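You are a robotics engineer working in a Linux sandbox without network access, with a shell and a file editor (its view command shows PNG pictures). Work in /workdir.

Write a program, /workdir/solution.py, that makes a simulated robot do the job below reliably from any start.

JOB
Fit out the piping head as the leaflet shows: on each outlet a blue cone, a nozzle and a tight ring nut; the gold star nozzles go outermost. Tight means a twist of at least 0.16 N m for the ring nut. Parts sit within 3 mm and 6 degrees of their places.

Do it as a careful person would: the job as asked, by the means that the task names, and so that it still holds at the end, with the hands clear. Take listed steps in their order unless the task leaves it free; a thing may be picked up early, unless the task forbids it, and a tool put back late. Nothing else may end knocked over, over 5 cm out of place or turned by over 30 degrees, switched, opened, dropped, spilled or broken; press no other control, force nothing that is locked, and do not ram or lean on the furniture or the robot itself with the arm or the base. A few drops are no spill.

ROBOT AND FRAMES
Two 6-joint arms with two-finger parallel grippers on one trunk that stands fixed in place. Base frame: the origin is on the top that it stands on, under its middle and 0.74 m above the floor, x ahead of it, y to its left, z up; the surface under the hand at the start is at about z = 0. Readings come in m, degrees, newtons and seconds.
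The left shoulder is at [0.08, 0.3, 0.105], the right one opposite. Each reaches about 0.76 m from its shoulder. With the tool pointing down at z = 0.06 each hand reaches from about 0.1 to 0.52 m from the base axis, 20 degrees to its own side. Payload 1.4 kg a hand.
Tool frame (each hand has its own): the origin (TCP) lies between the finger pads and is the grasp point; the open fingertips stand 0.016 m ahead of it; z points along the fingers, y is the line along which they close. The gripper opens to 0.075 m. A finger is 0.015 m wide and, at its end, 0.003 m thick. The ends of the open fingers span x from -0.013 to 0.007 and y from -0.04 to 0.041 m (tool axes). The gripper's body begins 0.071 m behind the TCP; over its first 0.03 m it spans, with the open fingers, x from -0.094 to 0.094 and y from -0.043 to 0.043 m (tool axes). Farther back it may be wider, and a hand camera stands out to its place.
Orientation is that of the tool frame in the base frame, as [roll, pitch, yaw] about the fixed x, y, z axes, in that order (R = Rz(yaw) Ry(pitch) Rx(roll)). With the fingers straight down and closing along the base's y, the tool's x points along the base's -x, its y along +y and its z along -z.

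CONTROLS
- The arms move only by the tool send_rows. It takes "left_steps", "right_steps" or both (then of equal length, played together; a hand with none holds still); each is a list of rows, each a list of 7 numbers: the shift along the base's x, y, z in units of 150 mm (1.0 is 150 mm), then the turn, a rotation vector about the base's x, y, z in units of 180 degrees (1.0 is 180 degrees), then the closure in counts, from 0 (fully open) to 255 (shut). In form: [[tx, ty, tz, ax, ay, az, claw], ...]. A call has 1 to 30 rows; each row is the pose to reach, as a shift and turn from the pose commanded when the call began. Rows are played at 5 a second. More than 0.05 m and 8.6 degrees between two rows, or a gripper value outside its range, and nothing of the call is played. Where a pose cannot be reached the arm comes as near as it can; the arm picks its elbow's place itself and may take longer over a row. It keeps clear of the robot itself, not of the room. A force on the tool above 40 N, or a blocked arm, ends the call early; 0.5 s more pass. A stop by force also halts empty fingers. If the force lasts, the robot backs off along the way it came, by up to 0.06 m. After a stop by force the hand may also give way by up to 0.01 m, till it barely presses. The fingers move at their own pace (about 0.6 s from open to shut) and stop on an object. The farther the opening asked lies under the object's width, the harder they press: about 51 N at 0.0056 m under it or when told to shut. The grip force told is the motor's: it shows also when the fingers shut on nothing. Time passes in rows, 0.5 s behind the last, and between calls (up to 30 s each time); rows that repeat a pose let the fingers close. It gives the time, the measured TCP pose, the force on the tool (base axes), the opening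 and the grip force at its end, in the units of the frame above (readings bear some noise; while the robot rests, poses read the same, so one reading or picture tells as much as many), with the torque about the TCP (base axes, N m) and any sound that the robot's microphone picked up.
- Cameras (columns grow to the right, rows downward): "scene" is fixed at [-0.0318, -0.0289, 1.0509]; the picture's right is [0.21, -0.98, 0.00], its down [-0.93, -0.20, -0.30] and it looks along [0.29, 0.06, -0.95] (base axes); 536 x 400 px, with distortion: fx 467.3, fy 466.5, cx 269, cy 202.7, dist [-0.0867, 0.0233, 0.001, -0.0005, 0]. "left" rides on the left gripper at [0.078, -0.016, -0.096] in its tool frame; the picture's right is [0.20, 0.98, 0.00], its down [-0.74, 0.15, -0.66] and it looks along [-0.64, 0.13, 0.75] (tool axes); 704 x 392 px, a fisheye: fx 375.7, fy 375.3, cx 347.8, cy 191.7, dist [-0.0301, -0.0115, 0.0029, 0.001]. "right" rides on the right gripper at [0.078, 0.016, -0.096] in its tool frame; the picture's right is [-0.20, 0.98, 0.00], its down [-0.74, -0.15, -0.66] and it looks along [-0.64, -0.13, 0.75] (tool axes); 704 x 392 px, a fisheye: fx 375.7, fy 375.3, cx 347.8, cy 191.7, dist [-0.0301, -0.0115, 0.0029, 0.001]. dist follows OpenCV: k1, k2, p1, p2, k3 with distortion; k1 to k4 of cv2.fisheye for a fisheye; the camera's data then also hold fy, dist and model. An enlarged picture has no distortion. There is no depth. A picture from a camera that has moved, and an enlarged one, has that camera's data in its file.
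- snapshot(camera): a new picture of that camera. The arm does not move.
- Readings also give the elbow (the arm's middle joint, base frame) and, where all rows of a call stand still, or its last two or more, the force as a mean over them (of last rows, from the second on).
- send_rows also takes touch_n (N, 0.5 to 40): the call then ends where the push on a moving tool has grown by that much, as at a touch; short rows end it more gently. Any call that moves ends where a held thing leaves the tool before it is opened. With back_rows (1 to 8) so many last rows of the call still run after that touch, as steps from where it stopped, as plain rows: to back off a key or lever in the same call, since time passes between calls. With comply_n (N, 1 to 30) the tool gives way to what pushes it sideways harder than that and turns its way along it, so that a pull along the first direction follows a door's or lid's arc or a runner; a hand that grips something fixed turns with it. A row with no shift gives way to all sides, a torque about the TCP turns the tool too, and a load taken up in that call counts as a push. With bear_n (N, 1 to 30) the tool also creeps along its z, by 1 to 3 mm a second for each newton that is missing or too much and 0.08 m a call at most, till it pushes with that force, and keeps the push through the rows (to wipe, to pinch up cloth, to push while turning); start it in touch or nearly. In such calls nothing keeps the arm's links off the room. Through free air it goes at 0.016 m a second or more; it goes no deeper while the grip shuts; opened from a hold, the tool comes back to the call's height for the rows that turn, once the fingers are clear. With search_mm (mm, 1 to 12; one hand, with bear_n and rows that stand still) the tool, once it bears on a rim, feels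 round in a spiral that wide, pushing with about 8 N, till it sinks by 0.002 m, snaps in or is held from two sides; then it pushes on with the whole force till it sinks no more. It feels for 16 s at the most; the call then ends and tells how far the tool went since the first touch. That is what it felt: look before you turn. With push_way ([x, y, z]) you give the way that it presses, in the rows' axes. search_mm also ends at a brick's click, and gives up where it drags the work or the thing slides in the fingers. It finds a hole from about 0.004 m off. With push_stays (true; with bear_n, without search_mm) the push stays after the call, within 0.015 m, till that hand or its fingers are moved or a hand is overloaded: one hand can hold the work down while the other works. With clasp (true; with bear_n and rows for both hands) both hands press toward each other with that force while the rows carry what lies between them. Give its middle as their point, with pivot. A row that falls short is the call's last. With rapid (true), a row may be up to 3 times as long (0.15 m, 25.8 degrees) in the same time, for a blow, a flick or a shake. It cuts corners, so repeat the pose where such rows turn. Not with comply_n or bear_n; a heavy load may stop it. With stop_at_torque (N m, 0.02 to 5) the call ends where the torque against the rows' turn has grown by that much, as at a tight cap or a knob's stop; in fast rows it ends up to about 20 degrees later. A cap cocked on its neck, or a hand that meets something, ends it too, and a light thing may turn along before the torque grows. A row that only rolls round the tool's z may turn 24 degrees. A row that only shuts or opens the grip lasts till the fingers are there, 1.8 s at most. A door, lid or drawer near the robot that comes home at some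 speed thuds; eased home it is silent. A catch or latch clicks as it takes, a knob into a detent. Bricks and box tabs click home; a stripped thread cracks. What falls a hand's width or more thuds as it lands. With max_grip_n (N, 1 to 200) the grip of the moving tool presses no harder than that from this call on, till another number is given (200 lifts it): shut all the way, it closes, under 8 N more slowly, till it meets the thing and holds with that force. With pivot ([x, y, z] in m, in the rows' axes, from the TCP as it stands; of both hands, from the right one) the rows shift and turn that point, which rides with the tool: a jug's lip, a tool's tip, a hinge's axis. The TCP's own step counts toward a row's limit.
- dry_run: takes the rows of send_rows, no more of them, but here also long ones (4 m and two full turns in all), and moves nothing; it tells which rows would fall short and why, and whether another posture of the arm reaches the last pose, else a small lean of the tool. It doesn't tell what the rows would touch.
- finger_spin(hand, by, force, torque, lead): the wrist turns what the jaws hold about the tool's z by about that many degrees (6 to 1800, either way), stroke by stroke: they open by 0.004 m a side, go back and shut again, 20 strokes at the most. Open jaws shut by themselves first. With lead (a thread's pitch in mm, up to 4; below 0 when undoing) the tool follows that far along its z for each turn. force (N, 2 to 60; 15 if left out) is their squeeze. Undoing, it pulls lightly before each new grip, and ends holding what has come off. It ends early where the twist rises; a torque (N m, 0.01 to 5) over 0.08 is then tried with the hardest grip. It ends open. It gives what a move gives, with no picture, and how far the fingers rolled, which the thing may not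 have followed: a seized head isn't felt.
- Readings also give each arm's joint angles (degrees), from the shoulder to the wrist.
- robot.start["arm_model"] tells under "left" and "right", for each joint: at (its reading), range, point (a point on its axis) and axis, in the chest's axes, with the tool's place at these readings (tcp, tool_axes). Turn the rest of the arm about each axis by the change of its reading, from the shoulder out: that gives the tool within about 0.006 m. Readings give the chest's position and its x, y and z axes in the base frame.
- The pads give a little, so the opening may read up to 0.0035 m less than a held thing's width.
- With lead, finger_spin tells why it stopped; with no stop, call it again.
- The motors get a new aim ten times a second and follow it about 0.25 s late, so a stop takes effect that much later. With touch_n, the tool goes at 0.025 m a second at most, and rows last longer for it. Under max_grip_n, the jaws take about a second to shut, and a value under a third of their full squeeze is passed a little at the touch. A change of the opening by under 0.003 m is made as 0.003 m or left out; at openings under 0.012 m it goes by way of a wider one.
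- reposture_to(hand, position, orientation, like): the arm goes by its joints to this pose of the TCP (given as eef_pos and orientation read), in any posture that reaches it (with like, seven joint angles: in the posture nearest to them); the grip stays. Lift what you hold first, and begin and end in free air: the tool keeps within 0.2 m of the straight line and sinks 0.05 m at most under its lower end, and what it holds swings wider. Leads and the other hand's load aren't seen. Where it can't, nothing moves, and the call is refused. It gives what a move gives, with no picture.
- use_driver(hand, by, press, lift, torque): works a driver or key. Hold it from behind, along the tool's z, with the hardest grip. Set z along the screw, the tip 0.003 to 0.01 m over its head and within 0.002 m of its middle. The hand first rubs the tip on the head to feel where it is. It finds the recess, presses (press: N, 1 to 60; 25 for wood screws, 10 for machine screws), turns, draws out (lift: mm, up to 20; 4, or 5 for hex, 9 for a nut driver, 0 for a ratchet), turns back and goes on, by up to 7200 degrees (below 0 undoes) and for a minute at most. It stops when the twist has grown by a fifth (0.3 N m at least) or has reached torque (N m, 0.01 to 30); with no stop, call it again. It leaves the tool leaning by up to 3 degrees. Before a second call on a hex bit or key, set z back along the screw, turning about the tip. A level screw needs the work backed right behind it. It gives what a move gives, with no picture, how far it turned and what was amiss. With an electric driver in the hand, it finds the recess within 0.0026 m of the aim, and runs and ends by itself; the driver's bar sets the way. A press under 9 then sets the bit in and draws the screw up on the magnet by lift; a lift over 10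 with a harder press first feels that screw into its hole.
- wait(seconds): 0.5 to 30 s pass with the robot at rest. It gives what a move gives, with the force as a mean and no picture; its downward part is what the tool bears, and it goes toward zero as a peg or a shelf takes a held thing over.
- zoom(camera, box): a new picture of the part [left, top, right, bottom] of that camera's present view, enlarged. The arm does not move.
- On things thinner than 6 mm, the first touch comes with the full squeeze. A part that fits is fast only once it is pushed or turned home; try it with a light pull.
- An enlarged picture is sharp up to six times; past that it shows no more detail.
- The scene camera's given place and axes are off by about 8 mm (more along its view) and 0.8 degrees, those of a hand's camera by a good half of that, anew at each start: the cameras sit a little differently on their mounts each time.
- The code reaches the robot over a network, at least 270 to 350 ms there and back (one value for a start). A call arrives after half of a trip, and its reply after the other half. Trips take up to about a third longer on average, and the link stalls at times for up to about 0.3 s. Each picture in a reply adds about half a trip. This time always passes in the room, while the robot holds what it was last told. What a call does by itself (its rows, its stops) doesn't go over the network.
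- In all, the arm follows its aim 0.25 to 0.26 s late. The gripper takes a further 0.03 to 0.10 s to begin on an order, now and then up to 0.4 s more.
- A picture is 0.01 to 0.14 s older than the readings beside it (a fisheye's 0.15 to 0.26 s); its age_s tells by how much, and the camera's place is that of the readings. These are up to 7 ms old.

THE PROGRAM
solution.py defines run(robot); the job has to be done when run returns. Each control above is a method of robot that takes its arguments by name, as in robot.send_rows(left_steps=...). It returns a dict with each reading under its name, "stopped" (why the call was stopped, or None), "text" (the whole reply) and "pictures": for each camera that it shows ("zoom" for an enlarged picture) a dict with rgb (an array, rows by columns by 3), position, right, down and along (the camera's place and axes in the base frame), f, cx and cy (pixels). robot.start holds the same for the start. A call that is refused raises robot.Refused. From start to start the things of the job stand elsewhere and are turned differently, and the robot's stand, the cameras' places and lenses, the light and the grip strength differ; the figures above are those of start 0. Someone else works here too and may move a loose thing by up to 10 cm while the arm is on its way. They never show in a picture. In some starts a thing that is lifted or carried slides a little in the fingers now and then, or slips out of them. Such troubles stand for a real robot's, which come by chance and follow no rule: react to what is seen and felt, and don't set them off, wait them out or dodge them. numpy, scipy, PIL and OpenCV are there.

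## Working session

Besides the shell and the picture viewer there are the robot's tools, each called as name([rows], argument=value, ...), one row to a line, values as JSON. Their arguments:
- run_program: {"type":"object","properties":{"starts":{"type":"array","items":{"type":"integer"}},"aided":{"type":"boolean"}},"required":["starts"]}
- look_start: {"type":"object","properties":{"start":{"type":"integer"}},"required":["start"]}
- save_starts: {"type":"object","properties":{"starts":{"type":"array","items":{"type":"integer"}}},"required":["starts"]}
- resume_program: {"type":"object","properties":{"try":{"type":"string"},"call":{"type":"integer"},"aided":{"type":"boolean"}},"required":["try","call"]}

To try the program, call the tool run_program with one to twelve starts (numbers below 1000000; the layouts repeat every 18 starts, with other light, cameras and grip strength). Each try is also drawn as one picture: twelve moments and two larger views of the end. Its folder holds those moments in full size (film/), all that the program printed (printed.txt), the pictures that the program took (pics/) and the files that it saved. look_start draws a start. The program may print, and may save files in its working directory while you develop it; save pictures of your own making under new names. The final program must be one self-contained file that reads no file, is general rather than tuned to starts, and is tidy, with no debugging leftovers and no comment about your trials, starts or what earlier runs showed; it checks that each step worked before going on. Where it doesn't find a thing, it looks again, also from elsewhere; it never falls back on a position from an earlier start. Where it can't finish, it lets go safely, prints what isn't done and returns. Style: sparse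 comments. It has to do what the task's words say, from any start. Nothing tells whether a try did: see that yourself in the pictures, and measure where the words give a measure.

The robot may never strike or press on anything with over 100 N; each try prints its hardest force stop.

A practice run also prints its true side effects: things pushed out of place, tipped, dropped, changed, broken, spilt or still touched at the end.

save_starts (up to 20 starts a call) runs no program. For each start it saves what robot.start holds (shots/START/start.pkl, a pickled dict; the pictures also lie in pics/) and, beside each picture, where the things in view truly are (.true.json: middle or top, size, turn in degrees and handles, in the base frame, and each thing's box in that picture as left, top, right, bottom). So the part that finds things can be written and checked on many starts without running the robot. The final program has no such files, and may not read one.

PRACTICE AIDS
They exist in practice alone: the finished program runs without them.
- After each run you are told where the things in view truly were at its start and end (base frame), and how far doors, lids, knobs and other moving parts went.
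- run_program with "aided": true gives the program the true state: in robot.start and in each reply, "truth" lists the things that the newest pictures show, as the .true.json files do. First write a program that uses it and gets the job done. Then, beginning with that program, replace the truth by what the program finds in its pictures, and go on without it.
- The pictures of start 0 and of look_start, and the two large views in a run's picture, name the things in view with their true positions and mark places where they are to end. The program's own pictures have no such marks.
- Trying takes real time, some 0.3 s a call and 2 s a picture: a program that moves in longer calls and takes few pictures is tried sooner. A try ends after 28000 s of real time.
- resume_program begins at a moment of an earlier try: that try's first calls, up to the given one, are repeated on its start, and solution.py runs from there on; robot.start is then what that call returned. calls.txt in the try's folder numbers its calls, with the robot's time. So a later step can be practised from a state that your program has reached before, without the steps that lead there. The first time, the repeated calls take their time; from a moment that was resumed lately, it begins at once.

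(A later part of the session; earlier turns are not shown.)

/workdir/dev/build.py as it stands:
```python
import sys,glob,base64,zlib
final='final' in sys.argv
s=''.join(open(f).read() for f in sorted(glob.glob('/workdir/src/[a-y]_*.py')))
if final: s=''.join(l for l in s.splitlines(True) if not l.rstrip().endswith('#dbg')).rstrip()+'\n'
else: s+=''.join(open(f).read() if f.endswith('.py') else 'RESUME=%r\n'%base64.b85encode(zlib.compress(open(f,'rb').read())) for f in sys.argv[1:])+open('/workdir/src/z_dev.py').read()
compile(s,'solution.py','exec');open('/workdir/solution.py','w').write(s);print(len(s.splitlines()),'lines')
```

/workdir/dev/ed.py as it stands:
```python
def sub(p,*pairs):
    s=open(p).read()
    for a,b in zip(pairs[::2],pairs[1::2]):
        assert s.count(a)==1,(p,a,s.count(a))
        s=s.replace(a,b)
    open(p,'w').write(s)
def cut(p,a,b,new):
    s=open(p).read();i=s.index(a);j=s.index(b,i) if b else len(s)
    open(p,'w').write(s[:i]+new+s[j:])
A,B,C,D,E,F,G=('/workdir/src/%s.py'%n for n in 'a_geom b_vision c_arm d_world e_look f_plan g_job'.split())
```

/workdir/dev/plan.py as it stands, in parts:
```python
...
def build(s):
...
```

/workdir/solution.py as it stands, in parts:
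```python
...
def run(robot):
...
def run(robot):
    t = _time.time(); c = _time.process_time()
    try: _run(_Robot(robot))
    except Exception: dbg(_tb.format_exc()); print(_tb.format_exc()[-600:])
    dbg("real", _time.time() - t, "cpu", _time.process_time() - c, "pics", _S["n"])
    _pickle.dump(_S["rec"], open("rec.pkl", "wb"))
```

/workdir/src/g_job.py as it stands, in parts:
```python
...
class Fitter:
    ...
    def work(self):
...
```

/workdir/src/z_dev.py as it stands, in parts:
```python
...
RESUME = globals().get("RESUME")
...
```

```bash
            arm.glide(over(clear), within=2.5 * MM, tries=2)
            arm.glide(over(mouth), within=2 * MM, tries=2)
            self.check_grip(arm)
            arm.servo(over(mouth))
            arm.glide(over(rest + MM), step=7 * MM, within=1.5 * MM, tries=1)
            arm.press(-5 * MM * line.axis)
            side, height = line.split(arm.held.moved(arm.tool()).foot)
            dbg("  pressed", side / MM, (height - rest) / MM)  #dbg
            if height - rest < 2.2 * MM and norm(side) < 4 * MM:
                break
            self.planner.failed.append((arm, arm.tool()))
            self.withdraw(arm, clear - height, line.axis)
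        else:
            raise Setback(f"the {part.kind} did not go on")
        arm.load = None
        outlet.filled += 1
        if part.kind == "nut":
            self.screw(arm, outlet, arm.held)
            return
        arm.open(JAWS[part.kind])
        self.withdraw(arm, LIFT, line.axis)
        found = self.locate_outlet(arm.close_up(line.at(15 * MM), 42 * MM), outlet)
        if found: dbg("  seated", (found[1].place.foot - line.at(rest)) / MM, angle(found[1].place.axis, line.axis) / DEG)  #dbg
        if not found or norm(found[1].place.foot - line.at(rest)) > 5 * MM or found[1].place.axis @ line.axis < 0.995:
            outlet.filled -= 1
            part.place = line.raised(rest)
            self.world.things.append(part)
            self.locate(arm, part)
            raise Setback(f"the {part.kind} does not sit right")

    def arc(self, arm, outlet, held, place, step, pitch=0.0):
        """The postures that turn the hand clockwise round the nut, as far as there is room."""
        angles = step * np.arange(1, 29)
        axis = place.frame([0, 1.0, 0])
        screwing = pose(about(2, -angles), -np.outer(angles * pitch / (2 * np.pi), UP))
        q = arm.joints_for(axis @ screwing @ inverse(axis) @ aligned(arm.tool(), held, place))
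        q = q[:np.argmin(np.r_[arm.slack(q) > min(6 * DEG, arm.slack(arm.q)), False])]
        if len(q):
            q = q[:np.argmin(np.r_[self.world.clearance(arm, q, JAWS["nut"], [outlet]) > 0, False])]
        return q

    def stroke(self, arm, outlet, held):
        """Turns the gripped nut as far as the wrist goes; tells whether it met a stop."""
        before, place = arm.q, held.moved(arm.tool())
        bearing = 2 * MM if outlet.turned < np.pi else 0
        path = self.arc(arm, outlet, held, place.raised(-bearing), 8 * DEG, THREAD_PITCH)
        arm.sweep(path, stop_at_torque=0.25)
        outlet.turned += (arm.q - before) @ [-1, 0, 0, 0, 0, 1]
        dbg("  stroke", len(path), outlet.turned / DEG, arm.state["stopped"], arm.state[arm.side + "_torque"])  #dbg
        return bool(arm.state["stopped"])

    def twist(self, arm, outlet, held):
        """Leans on the nut a little more at a time; tells whether it stands the tightening torque."""
        place, before = held.moved(arm.tool()), arm.q
        for q in self.arc(arm, outlet, held, place, 1.5 * DEG)[2:10]:
            arm.play([q] * 3)
            torque = np.dot(arm.state[arm.side + "_torque"], place.axis)
            dbg("  twist", torque, (arm.aim - arm.q)[5] / DEG, (arm.q - before)[5] / DEG)  #dbg
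            if torque > TIGHT_READING and (arm.aim - arm.q)[5] > 3 * DEG:
                return True
        return False

    def locate_nut(self, arm, outlet, guess):
        """The nut's place, and how far it still is from its seat."""
        view = arm.close_up(guess.at(24 * MM), 42 * MM)
        nozzle, overlap = outlet.wanted[1], SEAT[outlet.wanted[1]] - SEAT["nut"]
        nut = track(view, "nut", guess, 10 * MM, 0.04, [(SHAPES[nozzle], guess.raised(overlap))], 2 * DEG)
        if not sound(nut, 0.3):
            show(view, [nut], "nonut")  #dbg
            raise Setback("a nut is not to be seen on its outlet")
        place = Place(nut.place.foot, nut.place.axis + self.world.head[:3, 2])
        tip = track(view, nozzle, place.raised(overlap - 3 * MM), 6 * MM, 0, [(SHAPES["nut"], nut.place)], 0.05 * DEG)
        gap = np.nan
        if tip:
            sight = unit(tip.middle - view.eye)
            rise = np.linalg.lstsq(np.c_[place.axis, sight], tip.place.foot - place.foot, rcond=None)[0][0]
            gap = overlap - rise
        show(view, [nut, tip], "nut", [(SHAPES["nut"], nut.place)])  #dbg
        dbg("  nut", nut.quality, nut.share, nut.place.foot / MM, (nut.place.foot - guess.foot) / MM, nut.place.axis / DEG, "gap", gap / MM, tip and tip.quality)  #dbg
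        return place, gap

    def screw(self, arm, outlet, first_grip=None):
        """Runs a nut down its thread and tightens it. The fingers are round it already."""
        held = grip("nut", NUT_LEAN).raised(-MM)
        stopped = first_grip is None or self.stroke(arm, outlet, first_grip)
        place = (first_grip or held).moved(arm.tool())
        for _ in range(24):
            arm.open(JAWS["nut"])
            if stopped:
                arm.settle(1.0)
            arm.sweep(self.arc(arm, outlet, held, place, -12 * DEG))
            place, gap = self.locate_nut(arm, outlet, place)
            arm.servo(aligned(arm.tool(), held, place), 1.2 * MM, 3)
            due = stopped or outlet.turned > 2 * np.pi * THREAD_LENGTH / THREAD_PITCH
            arm.shut(TWIST_GRIP if due else TURN_GRIP)
            if abs(arm.opening - 42 * MM) > 4 * MM:
                raise Setback("the fingers did not get hold of the nut")
            if due and self.twist(arm, outlet, held):
                outlet.tight = True
                break
            stopped = self.stroke(arm, outlet, held)
            place = Place(held.moved(arm.tool()).foot, place.axis)
        arm.open(JAWS["nut"])
        self.leave_nut(arm, outlet, held, place)
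        if not outlet.tight:
            raise Setback("a nut did not come tight")

    def leave_nut(self, arm, outlet, held, place):
        """Turns the open hand to where it can rise over the nozzle, and does so."""
        rise = STOPS["nut"][2] * MM
        path = np.vstack([arm.q, self.arc(arm, outlet, held, place, 12 * DEG)])
        room = np.minimum(arm.slack(arm.joints_for(lifted(arm.tool(path), rise, place.axis))), 3 * DEG)
        arm.sweep(path[1:room.argmax() + 1])
        self.withdraw(arm, rise, place.axis)

    def return_to_nut(self, outlet):
        held = grip("nut", NUT_LEAN)
        options = [(arm, *self.planner.mounts(arm, outlet, "nut", [held])) for arm in self.arms]
        arm, poses, costs = min(options, key=lambda option: option[2].min())
        T, axis = poses[costs.argmin(), 0], self.world.head[:3, 2]
        self.planner.failed.append((arm, T))
        self.hover(arm, lifted(T, 52 * MM, axis))
        arm.open(JAWS["nut"])
        place, _ = self.locate_nut(arm, outlet, outlet.place.raised(SEAT["nut"] + THREAD_LENGTH / 2))
        arm.glide(aligned(T, held, place), within=1.5 * MM, tries=3)
        self.screw(arm, outlet)

    def advance(self, stage):
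        """Does the next step of a stage; tells whether there was any."""
        checkpoint(self)  #dbg
        for outlet in self.world.outlets:
            if outlet.filled == 3 and not outlet.tight:
                self.return_to_nut(outlet)
                return True
        outlets = [outlet for outlet in self.world.outlets if outlet.filled == stage]
        for kind in SEAT:
            needed = sum(outlet.next == kind for outlet in outlets) - self.lost[kind]
            if len(self.world.loose(kind)) < needed and not self.scout.seek(kind, needed):
                self.lost[kind] += needed - len(self.world.loose(kind))
        if not any(self.world.loose(outlet.next) for outlet in outlets):
            return False
        part, outlet = self.planner.next_pair(outlets)
        dbg("STEP", part.kind, part.middle / MM, angle(part.place.axis, UP) / DEG, "to", self.world.outlets.index(outlet))  #dbg
        arm, T, held, release = self.planner.grasp(part, outlet)
        self.pick(arm, part, T, held)
        if release is None:
            self.mount(arm, outlet)
        else:
            self.set_down(arm, release, held)
        return True

    def free_hands(self):
        """Backs both hands away from the work, and puts down what they hold."""
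        for arm in self.arms:
            try:
                arm.play([arm.aim] * 3)
            except Setback:
                pass
            if arm.load and arm.empty:
                self.world.misses.append((arm.load.kind, arm.tool()[:3, 3]))
                arm.load = None
            try:
                if arm.claw == 255 and not arm.load:
                    arm.open(arm.opening + 15 * MM)
                if self.world.clearance(arm, arm.q, arm.opening, loaded=True) < 15 * MM:
                    self.withdraw(arm, 55 * MM)
                if arm.load:
                    frames = self.planner.resting_frames(arm.load.kind, [])
                    poses, costs = self.planner.costs(arm, arm.load.kind, frames, [arm.held], [])
                    self.set_down(arm, poses.reshape(-1, 4, 4)[(costs[..., 0] - 5 * frames[..., 2, 2]).argmin()], arm.held)
            except Setback as trouble:
                report(trouble)

    def work(self):
        if not self.world.outlets:  #dbg
            self.scout.survey()  #dbg
        for stage in range(3):
            for _ in range(30):
                try:
                    if any(arm.load for arm in self.arms):
                        self.free_hands()
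                    elif not self.advance(stage):
                        break
                except Setback as trouble:
                    report(trouble)
                    self.free_hands()

    def finish(self):
        for arm in self.arms:
            try:
                self.scout.park(arm)
            except Setback as trouble:
                report(trouble)
        left = [f"outlet {i + 1} lacks: {', '.join(outlet.wanted[outlet.filled:] or ['tightening'])}"
                for i, outlet in enumerate(self.world.outlets) if not outlet.tight]
        if not self.world.outlets:
            left = ["nothing was fitted"]
        print("Not done: " + "; ".join(left) if left else "All four outlets are fitted and their nuts are tight.")


def report(trouble):
    dbg("SETBACK", trouble)  #dbg
    print(f"Setback: {trouble}")


def run(robot):
    fitter = Fitter(robot) if RESUME is None else restore(robot)
    try:
        fitter.work()
    except Setback as trouble:
        report(trouble)
    fitter.finish()
E
python3 - <<'E'
exec(open('dev/ed.py').read())
sub(A,'import itertools\n\n','import itertools\n\n','from scipy.spatial','from scipy.optimize import linear_sum_assignment\nfrom scipy.spatial')
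sub(E,'''    def __init__(self, robot, world):
        self.robot, self.world = robot, world''','''    def __init__(self, world):
        self.world = world''')
sub(C,'''self.mount = inverse(self.reading()) @ camera_pose(robot.start["pictures"][side])''','''self.lens = robot.start["pictures"][side]
        self.mount = inverse(self.reading()) @ camera_pose(self.lens)''','''picture = self.robot.start["pictures"][self.side]''','''picture = self.lens''')
sub('src/z_dev.py','_run = run\n','''RESUME = globals().get("RESUME")
def checkpoint(fitter):
    G = globals()
    class P(_pickle.Pickler):
        def persistent_id(s, o):
            if isinstance(o, type) and G.get(o.__name__) is o: return o.__name__
            if isinstance(o, _Robot): return "robot"
            if isinstance(o, np.ndarray) and o.dtype == np.uint8 and o.ndim == 3: return o.shape
    P(open(f"ck_{_S['calls']:04d}.pkl", "wb")).dump((_S["calls"], fitter))
def restore(robot, data=None):
    import io, base64, zlib
    class U(_pickle.Unpickler):
        def persistent_load(s, k): return robot if k == "robot" else np.zeros(k, np.uint8) if isinstance(k, tuple) else globals()[k]
    _S["calls"], fitter = U(io.BytesIO(data or zlib.decompress(base64.b85decode(RESUME)))).load()
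    return fitter
_run = run
''')
sub('dev/build.py',"else: s+=''.join(open(f).read() for f in sys.argv[1:])","else: s+=''.join(open(f).read() if f.endswith('.py') else 'RESUME=%r\\n'%base64.b85encode(zlib.compress(open(f,'rb').read())) for f in sys.argv[1:])",'import sys,glob','import sys,glob,base64,zlib')
E
cat > dev/plan.py <<'E'
# offline planner check on the true layouts
exec(open('dev/lib.py').read())
LOG=[]
def dbg(*a): LOG.append(a)
def build(s):
    class Rb:
        start=pickle.load(open(f'shots/{s}/start.pkl','rb'))
        def dry_run(**k): return {'text':''}
    F=Fitter(Rb); W=F.world; rng=np.random.default_rng(s)
    for t in truth(s):
        c=np.array(t['centre']); yaw=t['yaw']*DEG; tilt=t['tilt']*DEG
        if t['name'] in NAMES:
            k=NAMES[t['name']]; ax=about(2,rng.uniform(0,6.3))@about(1,tilt)@UP; W.things.append(Thing(k,Place(c-SHAPES[k].middle*ax,ax)))
        elif t['name']=='nozzle board': W.board=pose(about(2,yaw+np.pi/2),np.r_[c[:2],0])
        elif t['name']=='piping head':
            R=about(2,yaw)@about(0,tilt); W.head=pose(R,c+R[:,2]*.024)
            W.outlets=[Outlet(n) for n in NOZZLES]
            for i,o in enumerate(W.outlets): o.place=Place(carry(W.head,np.array([(i-1.5)*.07,0,0])),R[:,2])
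    return F
if __name__=='__main__':
  for s in map(int,sys.argv[1:]):
    F=build(s);W=F.world;out=[];t0=time.time()
    for stage in range(3):
        for _ in range(14):
            O=[o for o in W.outlets if o.filled==stage]
            if not any(W.loose(o.next) for o in O): break
            part,o=F.planner.next_pair(O)
            try: arm,T,held,rel=F.planner.grasp(part,o)
            except Setback as e: out.append(f'FAIL {part.kind}{np.round(part.middle,3)}');W.things.remove(part);o.filled+=1;continue
            p=[l for l in LOG if l[0]=='plan'][-1]
            if rel is None: W.things.remove(part);o.filled+=1;out.append(f'{part.kind[0]}{arm.side[0].upper()}{p[3]:.0f}({p[5]:.1f}+{p[7]:.1f})')
            else:
                pl=held.moved(rel);tl=round(angle(pl.axis,UP)/DEG);rest=RELEASES[part.kind][tl];ax=about(2,np.arctan2(pl.axis[1],pl.axis[0]))@about(1,rest*DEG)@UP;sh=SHAPES[part.kind]
                part.place=Place(np.r_[pl.at(sh.middle)[:2],BOARD_TOP+sh.rest_height(rest*DEG)]-sh.middle*ax,ax);out.append(f'[{part.kind[0]}{arm.side[0].upper()}{p[3]:.0f}({p[5]:.1f}+{p[9]:.1f})>{tl}]')
    print(s,' '.join(out),f'{time.time()-t0:.0f}s',flush=True)
E
(OMP_NUM_THREADS=1 python3 dev/plan.py 0 1 2 3 4 5 6 7 8 > /tmp/a.txt 2>&1 &  OMP_NUM_THREADS=1 python3 dev/plan.py 9 10 11 12 13 14 15 16 17 > /tmp/b.txt 2>&1; wait); cat /tmp/a.txt /tmp/b.txt
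```

```text
0 cL6(0.3+0.1) cL6(0.2+0.1) cR6(0.3+0.1) cR6(0.1+0.1) pL12(0.2+0.2) pR12(0.2+0.2) sL12(0.5+0.2) sR18(0.4+0.4) nR12(1.0+0.2) nL12(1.0+0.2) nR12(1.0+0.2) nL12(1.0+0.2) 12s
1 cL6(0.1+0.1) cR6(0.1+0.1) cL6(0.1+0.1) cR-48(1.2+2.8) sL6(0.2+0.1) pR6(0.2+0.1) pL6(0.1+0.2) sR12(0.2+0.2) nR12(1.0+0.2) nL12(1.0+0.2) nL12(1.0+0.1) nR12(1.0+0.2) 13s
2 cL6(0.1+0.1) cR6(0.1+0.1) cL0(0.1+0.1) cR6(0.1+0.1) pR6(0.1+0.1) sL6(0.1+0.2) sR6(0.2+0.1) pR12(0.2+0.2) nL12(1.0+0.1) nL12(1.0+0.2) nL12(1.0+0.3) nR12(1.0+0.1) 13s
3 cL6(0.2+0.1) cR6(0.1+0.1) cL0(0.1+0.1) cR6(0.3+0.1) pL6(0.1+0.1) sL6(0.1+0.1) pR6(0.1+0.2) sL12(0.2+0.2) nL12(1.0+0.2) nR12(1.0+0.2) nR12(1.0+0.1) nL12(1.0+0.2) 12s
4 cL6(0.3+0.1) cR6(0.1+0.1) [cL90(1.8+7.6)>55] cR18(0.7+0.4) [cL90(4.1+7.6)>55] cR30(0.5+1.1) sL6(0.2+0.1) sL6(0.1+0.1) pL6(0.1+0.1) pR12(0.2+0.2) nL12(1.0+0.2) nL12(1.0+0.2) nL12(1.0+0.2) nR12(1.5+0.2) 24s
5 cR6(0.1+0.1) cL6(0.1+0.1) cR0(0.1+0.1) cL6(0.1+0.2) pR6(0.1+0.1) pR12(0.2+0.2) sR12(0.2+0.2) sL12(0.2+0.2) nR12(1.0+0.2) nL12(1.0+0.2) nR12(1.0+0.2) nL12(1.0+0.1) 10s
6 cR6(0.1+0.2) cR6(0.1+0.2) cL6(0.1+0.2) [cR138(0.9+13.4)>110] [cL-78(0.8+7.0)>55] cL18(0.7+0.4) sL6(0.1+0.2) sR12(0.2+0.2) pL18(0.3+0.4) pR24(0.4+0.6) nL12(1.0+0.3) nR12(1.0+0.3) nR12(1.0+0.3) nL12(1.0+0.3) 22s
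7 cL0(0.1+0.1) cR6(0.1+0.2) cL0(0.1+0.1) cR6(0.1+0.2) sL0(0.1+0.1) sR6(0.1+0.2) pR6(0.1+0.2) pL6(0.3+0.1) nR12(1.0+0.2) nL12(1.0+0.2) nL12(1.0+0.2) nR12(1.0+0.3) 11s
8 cR6(0.1+0.1) cL6(0.1+0.1) cR6(0.6+0.1) [cL-96(0.5+7.6)>66] cL18(0.7+0.4) sL6(0.1+0.1) pR6(0.1+0.1) pL12(0.3+0.2) sR18(0.4+0.4) nR12(1.0+0.2) nL12(1.0+0.2) nR12(1.0+0.2) nL12(1.0+0.2) 18s
9 cL6(0.2+0.1) cR6(0.1+0.1) cR6(0.1+0.1) cL6(0.1+0.1) pR6(0.1+0.1) sL6(0.1+0.1) pR12(0.2+0.2) sL18(0.2+0.5) nR12(1.0+0.2) nL12(1.0+0.2) nR12(1.0+0.2) nR12(1.4+0.2) 12s
10 cL6(0.1+0.1) cL0(0.1+0.1) cR6(0.1+0.1) cL6(0.1+0.1) pL6(0.1+0.1) pR6(0.1+0.1) sL12(0.2+0.2) sL6(0.2+0.1) nR12(1.0+0.1) nL12(1.0+0.2) nL12(1.0+0.2) nR12(1.0+0.1) 13s
11 cR6(0.2+0.1) cL6(0.2+0.1) cR6(0.1+0.1) [cL90(1.3+7.4)>55] cR-12(0.8+0.5) pR6(0.1+0.1) pR12(0.2+0.2) sL12(0.2+0.2) sL18(0.2+0.5) nL12(1.0+0.2) nR12(1.0+0.2) nR12(1.0+0.2) nR12(1.1+0.2) 17s
12 cR6(0.1+0.1) cR6(0.1+0.1) cL6(0.1+0.1) cL12(0.6+0.2) pL6(0.2+0.1) sR12(0.2+0.2) pR12(0.2+0.2) sL12(0.2+0.2) nL12(1.0+0.2) nR12(1.0+0.2) nL12(1.0+0.2) nR12(1.0+0.2) 11s
13 cL6(0.1+0.1) cR6(0.1+0.1) cL6(0.1+0.1) cL6(0.6+0.1) pL6(0.1+0.1) pR12(0.2+0.2) sL6(0.2+0.1) sR18(0.3+0.4) nL12(1.0+0.2) nL12(1.0+0.2) nR12(1.0+0.2) nL12(1.0+0.2) 10s
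14 cR6(0.2+0.1) cR6(0.1+0.1) [cL-84(1.5+7.2)>55] cL18(0.8+0.4) sR6(0.1+0.1) pR12(0.2+0.2) sR12(0.2+0.2) nR12(1.0+0.2) nL12(1.0+0.1) nL12(1.0+0.2) 12s
15 cR6(0.1+0.1) [cR-78(0.8+6.9)>55] cR12(0.9+0.2) [cL-78(0.8+6.9)>55] cL18(0.7+0.4) sL6(0.2+0.1) pR6(0.1+0.1) sR12(0.2+0.2) nR12(1.0+0.1) nL12(1.0+0.1) nR12(1.0+0.2) 17s
16 cR6(0.1+0.1) cL6(0.1+0.2) cR6(0.1+0.1) cL6(0.1+0.1) pR6(0.1+0.1) sR12(0.3+0.2) sR6(0.2+0.2) pL12(0.3+0.2) nL12(1.0+0.2) nR12(1.0+0.1) nR12(1.0+0.2) nL12(1.0+0.3) 10s
17 cR0(0.1+0.2) cR-6(0.1+0.6) cL6(0.1+0.4) cR18(0.3+0.7) pR6(0.2+0.3) sL6(0.1+0.5) sR-6(0.3+0.9) pL18(0.2+0.9) nR12(1.0+0.5) nR12(1.0+0.9) nL12(1.0+0.7) nR6(1.0+2.8) 9s
```

```bash
cd /workdir
python3 dev/build.py; python3 -m pyflakes solution.py 2>&1 | head
```

```text
1864 lines
python3.13: No module named pyflakes
```

run_program(starts=[9,4,17,6])

```text
start 9: the program ran to its end; ended at 1231 s after 1620 calls; force stops 0; side effects: none; picture: runs/011_start9/film.png
truly, at the start (base frame, m): piping head middle [0.26, -0.02, 0.036], turned -90.0 degrees; blue cone middle [0.254, 0.325, 0.027], turned 121.0 degrees; star nozzle middle [0.428, 0.19, 0.035], turned 32.0 degrees; blue cone middle [0.186, 0.024, 0.027], turned -91.0 degrees; plain nozzle middle [0.381, -0.122, 0.035], turned 122.0 degrees; blue cone middle [0.163, -0.198, 0.015], turned -79.0 degrees; plain nozzle middle [0.464, -0.231, 0.035], turned -150.0 degrees; blue cone middle [0.255, -0.332, 0.027], turned -95.0 degrees; star nozzle middle [0.454, 0.111, 0.035], turned 155.0 degrees; ring nut middle [0.459, 0.252, 0.021], turned -81.0 degrees; ring nut middle [0.449, -0.013, 0.021], turned -16.0 degrees; ring nut middle [0.474, -0.12, 0.021], turned -143.0 degrees; ring nut middle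 [0.435, -0.314, 0.021], turned 71.0 degrees; nozzle board middle [0.335, -0.02, 0.011], turned -90.0 degrees; piping head leaflet middle [0.615, -0.02, 0.133], turned -90.0 degrees
truly, at the end (base frame, m): piping head middle [0.26, -0.02, 0.036], turned -90.0 degrees; plain nozzle middle [0.259, -0.055, 0.086], turned 139.0 degrees; plain nozzle middle [0.259, 0.015, 0.086], turned -94.0 degrees; blue cone middle [0.26, -0.126, 0.065], turned -90.0 degrees; star nozzle middle [0.26, -0.126, 0.086], turned 107.0 degrees; ring nut middle [0.459, 0.252, 0.021], turned -81.0 degrees; ring nut middle [0.449, -0.013, 0.021], turned -16.0 degrees; ring nut middle [0.474, -0.12, 0.021], turned -143.0 degrees; ring nut middle [0.435, -0.314, 0.021], turned 71.0 degrees
Setback: a star is not where it was seen
Setback: no way to grasp a nut was found
Setback: no way to grasp a nut was found
Setback: no way to grasp a nut was found
Setback: no way to grasp a nut was found
Setback: no way to grasp a nut was found
Setback: no way to grasp a nut was found
Setback: no way to grasp a nut was found
Setback: no way to grasp a nut was found
Setback: no way to grasp a nut was found
Setback: no way to grasp a nut was found
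Setback: no way to grasp a nut was found
Setback: no way to grasp a nut was found
Setback: no way to grasp a nut was found
Setback: no way to grasp a nut was found
Setback: no way to grasp a nut was found
Setback: no way to grasp a nut was found
Setback: no way to grasp a nut was found
Setback: no way to grasp a nut was found
Setback: no way to grasp a nut was found
Setback: no way to grasp a nut was found
Setback: no way to grasp a nut was found
Setback: no way to grasp a nut was found
Setback: no way to grasp a nut was found
Setback: no way to grasp a nut was found
Setback: no way to grasp a nut was found
Setback: no way to grasp a nut was found
Setback: no way to grasp a nut was found
Setback: no way to grasp a nut was found
Setback: no way to grasp a nut was found
Setback: no way to grasp a nut was found
Not done: outlet 1 lacks: nut; outlet 2 lacks: nut; outlet 3 lacks: nut; outlet 4 lacks: nut

start 4: the program ran to its end; ended at 1387 s after 785 calls; force stops 0; side effects: none; picture: runs/011_start4/film.png
truly, at the start (base frame, m): piping head middle [0.226, 0.101, 0.036], turned -90.0 degrees; blue cone middle [0.115, 0.358, 0.013], turned -150.0 degrees; star nozzle middle [0.367, 0.048, 0.035], turned -178.0 degrees; blue cone middle [0.102, 0.419, 0.013], turned 33.0 degrees; plain nozzle middle [0.393, -0.084, 0.035], turned -28.0 degrees; blue cone middle [0.153, 0.025, 0.027], turned 15.0 degrees; plain nozzle middle [0.398, 0.287, 0.035], turned -9.0 degrees; blue cone middle [0.251, -0.206, 0.027], turned -108.0 degrees; star nozzle middle [0.425, 0.235, 0.035], turned 124.0 degrees; ring nut middle [0.369, 0.384, 0.021], turned -80.0 degrees; ring nut middle [0.349, 0.178, 0.021], turned 39.0 degrees; ring nut middle [0.315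, 0.013, 0.021], turned -3.0 degrees; ring nut middle [0.343, -0.3, 0.017], turned -33.0 degrees; nozzle board middle [0.301, 0.101, 0.011], turned -90.0 degrees; piping head leaflet middle [0.565, 0.08, 0.133], turned -90.0 degrees
truly, at the end (base frame, m): piping head middle [0.226, 0.101, 0.036], turned -90.0 degrees; star nozzle middle [0.226, -0.004, 0.086], turned 138.0 degrees; plain nozzle middle [0.226, 0.137, 0.086], turned -49.0 degrees; star nozzle middle [0.226, 0.207, 0.086], turned 110.0 degrees; ring nut middle [0.226, 0.206, 0.06], turned -104.0 degrees; ring nut middle [0.226, -0.004, 0.06], turned -27.0 degrees
All four outlets are fitted and their nuts are tight.

start 17: the program ran to its end; ended at 5597 s after 3743 calls; force stops 0; side effects: none; picture: runs/011_start17/film.png
truly, at the start (base frame, m): piping head middle [0.184, -0.202, 0.035], turned -91.0 degrees; blue cone middle [0.21, 0.168, 0.027], turned -150.0 degrees; star nozzle middle [0.388, 0.113, 0.035], turned 93.0 degrees; blue cone middle [0.223, 0.279, 0.027], turned -33.0 degrees; plain nozzle middle [0.475, -0.24, 0.035], turned 92.0 degrees; blue cone middle [0.274, -0.134, 0.027], turned -111.0 degrees; plain nozzle middle [0.462, 0.082, 0.035], turned 93.0 degrees; blue cone middle [0.304, -0.271, 0.027], turned 114.0 degrees; star nozzle middle [0.336, -0.071, 0.035], turned -176.0 degrees; ring nut middle [0.343, 0.295, 0.021], turned 111.0 degrees; ring nut middle [0.33, 0.027, 0.021], turned 15.0 degrees; ring nut middle [0.465, -0.13, 0.021], turned -99.0 degrees; ring nut middle [0.411, -0.359, 0.021], turned -55.0 degrees; nozzle board middle [0.343, -0.066, 0.011], turned -90.0 degrees; piping head leaflet middle [0.616, -0.002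, 0.133], turned -90.0 degrees
truly, at the end (base frame, m): piping head middle [0.173, -0.202, 0.032], turned -90.0 degrees; blue cone middle [0.167, -0.167, 0.059], turned 126.0 degrees; star nozzle middle [0.162, -0.097, 0.08], turned 109.0 degrees; blue cone middle [0.167, -0.097, 0.059], turned -71.0 degrees; plain nozzle middle [0.162, -0.237, 0.08], turned 80.0 degrees; blue cone middle [0.167, -0.237, 0.059], turned -120.0 degrees; plain nozzle middle [0.162, -0.167, 0.08], turned 24.0 degrees; blue cone middle [0.167, -0.307, 0.059], turned 180.0 degrees; star nozzle middle [0.341, -0.071, 0.035], turned -176.0 degrees; ring nut middle [0.347, 0.295, 0.021], turned 111.0 degrees; ring nut middle [0.168, -0.097, 0.055], turned 50.0 degrees; ring nut middle [0.168, -0.167, 0.055], turned -97.0 degrees; ring nut middle [0.168, -0.237, 0.057], turned -119.0 degrees
Setback: a star is not where it was seen
Setback: no way to grasp a star was found
Setback: no way to grasp a star was found
Setback: no way to grasp a star was found
Setback: no way to grasp a star was found
Setback: no way to grasp a star was found
Setback: no way to grasp a star was found
Setback: no way to grasp a star was found
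Setback: no way to grasp a star was found
Setback: no way to grasp a star was found
Setback: no way to grasp a star was found
Setback: no way to grasp a star was found
Setback: no way to grasp a star was found
Setback: no way to grasp a star was found
Setback: no way to grasp a star was found
Setback: no way to grasp a star was found
Setback: no way to grasp a star was found
Setback: no way to grasp a star was found
Setback: no way to grasp a star was found
Setback: no way to grasp a star was found
Setback: no way to grasp a star was found
Setback: no way to grasp a star was found
Setback: no way to grasp a star was found
Setback: no way to grasp a star was found
Setback: no way to grasp a star was found
Setback: no way to grasp a star was found
Setback: no way to grasp a star was found
Setback: a nut did not come tight
Setback: a nut did not come tight
Setback: a nut did not come tight
Setback: a nut did not come tight
Setback: a nut did not come tight
Setback: a nut did not come tight
Setback: a nut did not come tight
Setback: a nut did not come tight
Setback: a nut did not come tight
Setback: a nut did not come tight
Setback: a nut did not come tight
Setback: a nut did not come tight
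Setback: a nut did not come tight
Setback: a nut did not come tight
Setback: a nut did not come tight
Setback: a nut did not come tight
Setback: a nut did not come tight
Setback: a nut did not come tight
Setback: a nut did not come tight
Setback: a nut did not come tight
Setback: a nut did not come tight
Setback: a nut did not come tight
Setback: a nut did not come tight
Setback: a nut did not come tight
Setback: a nut did not come tight
Setback: a nut did not come tight
Setback: a nut did not come tight
Setback: a nut did not come tight
Not done: outlet 3 lacks: tightening; outlet 4 lacks: star, nut

start 6: the program ran to its end; ended at 1593 s after 979 calls; force stops 0; side effects: none; picture: runs/011_start6/film.png
truly, at the start (base frame, m): piping head middle [0.172, 0.011, 0.034], turned 103.0 degrees; blue cone middle [0.269, 0.296, 0.027], turned -16.0 degrees; star nozzle middle [0.333, 0.031, 0.035], turned -173.0 degrees; blue cone middle [0.14, 0.21, 0.013], turned -116.0 degrees; plain nozzle middle [0.482, 0.066, 0.035], turned 149.0 degrees; blue cone middle [0.299, -0.091, 0.027], turned 146.0 degrees; plain nozzle middle [0.479, 0.009, 0.035], turned 40.0 degrees; blue cone middle [0.286, -0.149, 0.027], turned -177.0 degrees; star nozzle middle [0.325, 0.155, 0.035], turned -107.0 degrees; ring nut middle [0.334, 0.354, 0.021], turned -148.0 degrees; ring nut middle [0.39, 0.09, 0.021], turned 105.0 degrees; ring nut middle [0.417, -0.09, 0.021], turned 147.0 degrees; ring nut middle [0.417, -0.306, 0.021], turned 11.0 degrees; nozzle board middle [0.335, -0.007, 0.011], turned -91.0 degrees; piping head leaflet middle [0.615, 0.03, 0.133], turned -90.0 degrees
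truly, at the end (base frame, m): piping head middle [0.169, 0.011, 0.034], turned 102.0 degrees; star nozzle middle [0.184, -0.092, 0.086], turned 161.0 degrees; plain nozzle middle [0.155, 0.045, 0.082], turned 105.0 degrees; plain nozzle middle [0.169, -0.023, 0.084], turned 90.0 degrees; star nozzle middle [0.14, 0.113, 0.08], turned -118.0 degrees; ring nut middle [0.159, 0.045, 0.057], turned 124.0 degrees; ring nut middle [0.144, 0.113, 0.055], turned -16.0 degrees; ring nut middle [0.174, -0.023, 0.059], turned 60.0 degrees; ring nut middle [0.188, -0.092, 0.061], turned 39.0 degrees
Setback: the right arm has no free way
Setback: a nut did not come tight
Setback: the right arm has no free way
Setback: the right arm has no free way
All four outlets are fitted and their nuts are tight.
```

```bash
cd /workdir
for s in 9 4 17 6; do tail -n1 runs/011_start$s/log.txt; done; echo; grep -n -m1 -B12 -A10 "SETBACK" runs/011_start9/log.txt | cut -c1-170; echo; grep -m1 -B8 -A2 "dry" runs/011_start9/log.txt | cut -c1-330; echo; grep -m1 -B12 -A2 "dry" runs/011_start17/log.txt | cut -c1-330
```

```text
[1620 1230s] real 1519.44 cpu 193.48 pics 72
[785 1387s] real 2108.85 cpu 57.94 pics 133
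[3743 5597s] real 14279.77 cpu 257.8 pics 809
[979 1593s] real 2620.29 cpu 56.12 pics 160

201-[232 362s]   servo [9.8] [1.2 1.4 1.2] [ 0.   0.2 -0.5  0.1 -0.  -0.2] [0.4 1.5 1.4 1.4 1.3 1.1 0.8 1.5 1.4 1.6 1.1 1.2]
202-[233 364s]   servo [9.2] [0.3 0.9 0.7] [ 0.1  0.3 -0.6  0.4 -0.  -0.1] [0.4 1.5 1.3 1.4 1.3 1.3 0.8 1.5 1.4 1.5 1.1 1.2]
203-[234 365s]   servo [9.4] [0.4 0.3 2.9] [-0.   0.2 -0.9  0.7 -0.  -0.1] [0.4 1.5 1.  1.4 1.3 1.3 0.8 1.5 1.4 1.3 1.1 1.2]
204-[235 365s]   under 0.75 0.55 [ 0.6 -0.4  0.1]
205-[235 365s]   outlet plain 0.83 1.0 [251.8 -52.7  62.5] [-0.6 -0.5  0.6] [ 0.8 -0.5 57.3]
206-[235 365s]   seated [-0.6 -0.2  0.3] 0.3
207-[235 365s] STEP star [417.2 193.3  34.3] 0.0 to 0
208-[235 365s] plan left lean 6.0 pick 0.15 mount 0.07 detour inf [-17.9  27.9  73.8  69.3  -0.4   4.4]
209-[235 365s]   route 3 2.0 [50.  16.4]
210-[236 365s]   route 3 5.81 [16.5 50. ]
211-[237 372s]   route 3 2.0 [50.  16.4]
212-[241 380s]   new star [396.4 253.9  35.6] [0. 0. 1.] 0.54
213:[242 380s] SETBACK a star is not where it was seen
214-[244 385s] STEP star [396.4 253.9  35.6] 1.65 to 0
215-[244 385s] plan left lean 6.0 pick 0.12 mount 0.07 detour inf [-7.9 21.9 82.3 68.1 -0.4 -5. ]
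216-[244 385s]   route 3 2.0 [35.8 15.4]
217-[245 385s]   route 3 2.0 [35.8 15.4]
218-[250 393s]   see star 0.68 1.0 [396.3 254.3  35.5] [-0.1  0.4 -0.2] [ 0.6  0.1 57.3]
219-[251 396s]   servo [7.8 1.9] [ 1.8 -0.1  0.2] [ 0.   0.5 -0.7  0.3 -0.2 -0.5] [0.4 1.  1.4 1.4 1.1 1.1 0.2 1.5 1.  1.3 1.1 1.3]
220-[253 398s]   servo [8.1 2.5 1.1] [-0.3  0.5  1.3] [-0.   0.  -0.3  0.5 -0.2 -0.2] [0.6 1.  1.4 1.5 1.1 1.  0.2 1.9 1.3 1.4 1.1 1.1]
221-[254 398s]   see star 0.69 1.0 [394.9 253.   34.2] [-2.  -0.9 -0.5] [ 0.8 -0.1 57.3]
222-[255 400s]   servo [7.1 0.7] [ 0.4 -0.   0.7] [ 0.  -0.4  0.4 -0.4  0.  -0. ] [0.7 1.  1.4 1.6 1.1 1.  0.2 1.9 1.4 1.4 1.1 1.1]
223-[259 405s]   servo [7.7 2.4 1.5 1.4] [ 0.2  0.3 -1.4] [ 0.   1.2 -1.3  1.2  0.   0.2] [0.7 2.  1.4 1.3 1.1 1.  0.2 1.7 1.4 1.4 1.1 1.1]

[44 69s] outlet [252.9 -50.   55.3] [ 0.9 -0.3 57.3] 3 0.68
[44 69s] outlet [ 253.6 -120.6   56.3] [ 2.  -0.8 57.3] 3 0.59
[44 69s] board [328. -16.] 1.0 head [ 1.6 -0.1 57.3]
[44 69s] left [ 1.5 -0.2  0.2  3.1  0.6 -0.8  0.3 -0.1  0.2  0.1  0.6 -0.  -0. ] [ 0.6 -0.4  0.  -2.9 -1.6 -5.3] [0.1 0.4 0.5]
[44 69s] right [ 0.  -0.6  0.8  0.1 -2.4  0.1  0.2  0.1 -0.6 -0.1 -0.5  0.2  0.7] [-0.6  0.4 -0.2 -3.4 -0.1  2.9] [ 0.   0.4 -0.4]
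[44 69s] STEP cone [177.6  28.4  29.7] 0.7 to 1
[44 69s] plan left lean 6.0 pick 0.26 mount 0.1 detour inf [-72.2   9.5  97.6  68.2   5.   69.3]
[44 69s]   route 3 2.0 [50.  23.4]
[45 69s] dry left hand would fall short: row 14, 15, 16, 17 (row 14: joint 4, 6 at its end (1 is at the shoulder); short by 0.028 m and 175.0 degrees; another posture of the arm reaches the last pose)
[45 69s] plan left lean 6.0 pick 0.27 mount 0.1 detour inf [-63.4   9.9  97.2  67.6  -5.9 -61.7]
[45 69s]   route 3 2.0 [50.  17.2]

[44 69s] holder [ 269.5 -282.3   17.2] [ 0.   0.  57.3] 2 0.6
[44 69s] holder [274.1 212.6  17.2] [ 0.   0.  57.3] 1 0.4
[44 69s] outlet [174.1 -99.3  55.3] [-10.8  -0.9  56.3] 3 0.71
[44 69s] outlet [ 173.9 -170.6   52.8] [-14.7   0.1  55.4] 2 0.59
[44 69s] outlet [ 172.3 -239.6   53.4] [-14.9   0.7  55.3] 2 0.54
[44 69s] outlet [ 170.5 -308.6   53.2] [-14.9   1.5  55.3] 3 0.8
[44 69s] board [340. -64.] 0.0 head [-13.1  -0.3  55.8]
[44 69s] left [-0.2  0.1 -0.2  1.4  0.  -0.2  0.2  0.1 -0.3  0.1 -0.1  0.2 -0.2] [ 0.  -0.2  0.1  0.2  2.3  4.4] [ 0.5 -0.1 -0. ]
[44 69s] right [ 0.3 -0.9  0.8  1.6  1.9  1.   0.1  0.2 -0.4  0.2 -0.8  0.   0.1] [-0.   0.2 -0.3  1.  -1.8  0.3] [-0.   0.4 -0. ]
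[44 69s] STEP cone [ 267.9 -136.3   27. ] 0.0 to 2
[44 69s] plan right lean 0.0 pick 0.07 mount 0.17 detour inf [38.  11.7 97.2 69.9 -1.9 -2.6]
[44 69s]   route 1 10.01 [50.  32.6]
[45 69s] dry right hand would fall short: row 25 (row 25: joint 6 at its end (1 is at the shoulder); short by 0.008 m and 232.0 degrees; another posture of the arm reaches the last pose)
[45 69s] plan right lean 0.0 pick 0.08 mount 0.17 detour inf [35.2 11.3 97.7 69.8 -1.9 14.6]
[45 69s]   route 1 11.03 [50.  37.5]
```

View /workdir/runs/011_start4/film.png

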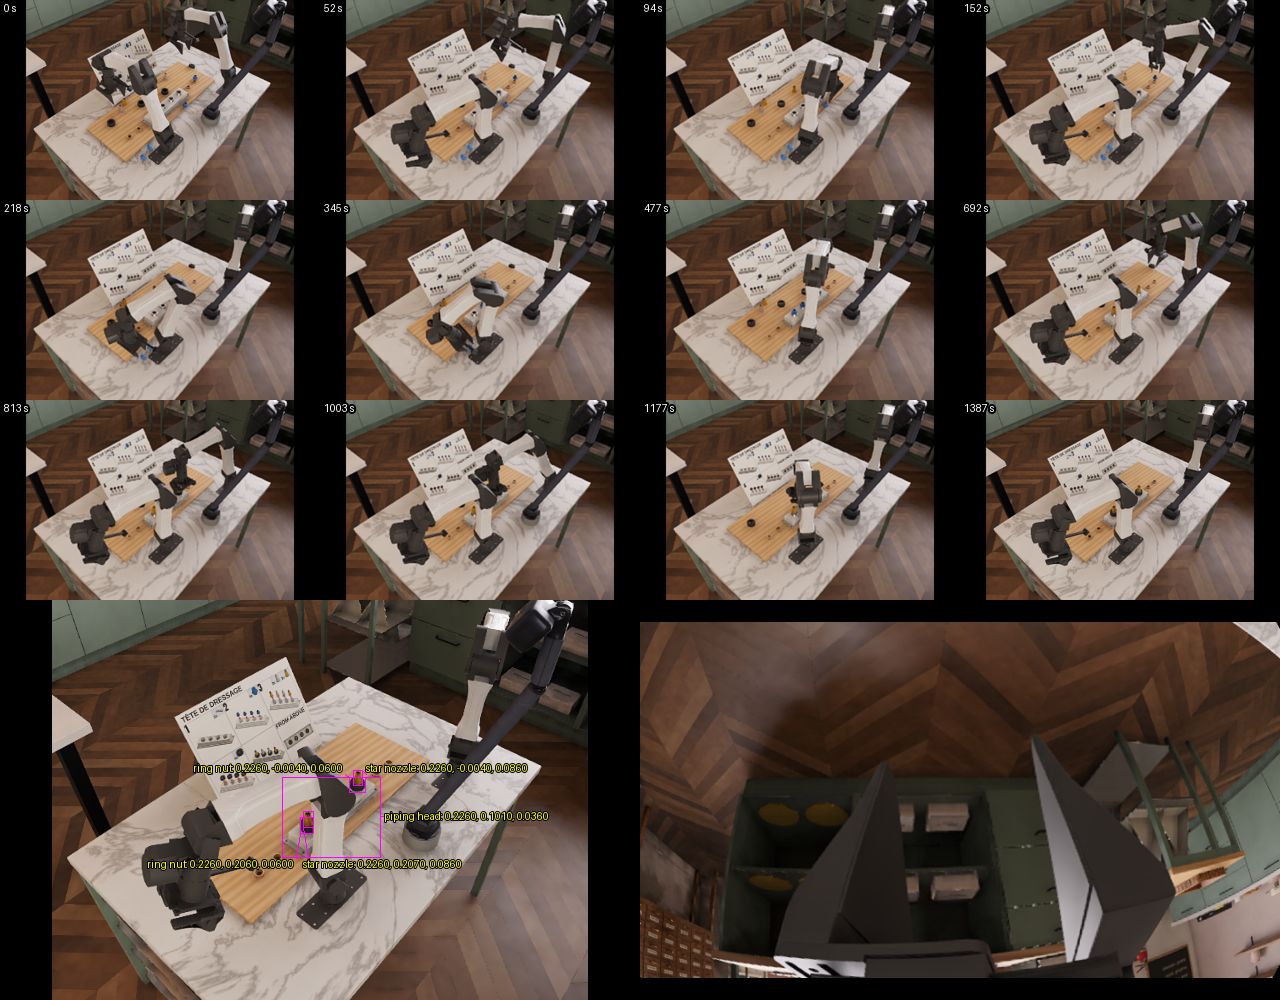

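```bash
cd /workdir
for s in 9 17; do grep -m1 -B9 "SETBACK no way" runs/011_start$s/log.txt | cut -c1-300; grep "dry" runs/011_start$s/log.txt | sed 's/.*(row [0-9]*: //; s/short by.*//' | sort | uniq -c; echo; done; for s in 4 6; do grep "dry" runs/011_start$s/log.txt | sed 's/.*(row [0-9]*: //; s/short by.*//' | sort | uniq -c; done
```

```text
[393 556s] plan right lean 24.0 pick 5.55 mount 2.37 detour 7.18 [26.4 29.9 74.  53.8 12.9 24.3]
[393 556s]   route 1 5.91 [50.  27.9]
[394 556s] dry right hand would fall short: row 17, 18, 19, 20, 21 (row 17: the arm would meet the other arm; short by 0.006 m and 1.0 degrees; no clear posture reaches the last pose from here)
[394 556s] plan right lean 24.0 pick 5.58 mount 2.37 detour 7.18 [ 22.   31.2  71.8  57.2 -12.3 -35.7]
[394 556s]   route 1 5.91 [50.  27.9]
[395 556s] dry right hand would fall short: row 17, 18, 19, 20, 21 (row 17: the arm would meet the other arm; short by 0.007 m and 1.0 degrees; no clear posture reaches the last pose from here)
[395 556s] plan right lean 24.0 pick 5.6 mount 2.37 detour 7.18 [27.6 32.6 69.3 60.9 20.1 45. ]
[395 556s]   route 1 5.91 [50.  27.9]
[396 556s] dry right hand would fall short: row 17, 18, 19, 20, 21 (row 17: the arm would meet the other arm; short by 0.033 m and 2.0 degrees; no clear posture reaches the last pose from here)
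[396 556s] SETBACK no way to grasp a nut was found
      1 joint 4, 6 at its end (1 is at the shoulder); 
   1200 the arm would meet the other arm; 

[383 516s] plan left lean 48.0 pick 0.93 mount 5.3 detour 7.65 [-55.   15.  105.5  10.7  -3.9  -2.9]
[383 516s]   route 3 1.4 [ 9.7 14.4]
[384 516s]   route 3 1.4 [ 9.7 14.4]
[388 545s]   new holder [ 277.  -321.9   12.6] [ 0.  -0.1  1. ] 0.59
[389 545s]   see star 0.65 1.0 [330.8 -72.3  37. ] [1.6 1.2 2.5] [ 0.3  0.5 57.3]
[390 548s]   servo [5.9 2.1] [-1.   1.7 -1. ] [-0.1 -0.3  0.6 -0.3 -0.3  0. ] [0.4 2.5 1.1 1.7 1.1 0.9 0.5 1.5 1.1 1.4 1.2 0.8]
[391 549s]   servo [5.7 1.1] [ 0.9 -0.3 -0.6] [-0.1  0.3 -0.4  0.3 -0.5 -0.2] [0.4 2.5 1.1 1.5 1.1 0.9 0.5 1.4 1.1 1.4 1.2 0.8]
[392 549s] SETBACK a star is not where it was seen
[394 552s] STEP star [451.7 183.5 -12.4] 98.52 to 3
[394 552s] SETBACK no way to grasp a star was found
      1 joint 6 at its end (1 is at the shoulder); 
     57 the arm would meet the other arm; 

      1 joint 6 at its end (1 is at the shoulder); 
      2 the arm would meet the other arm; 
      6 the arm would meet the robot's body; 
```

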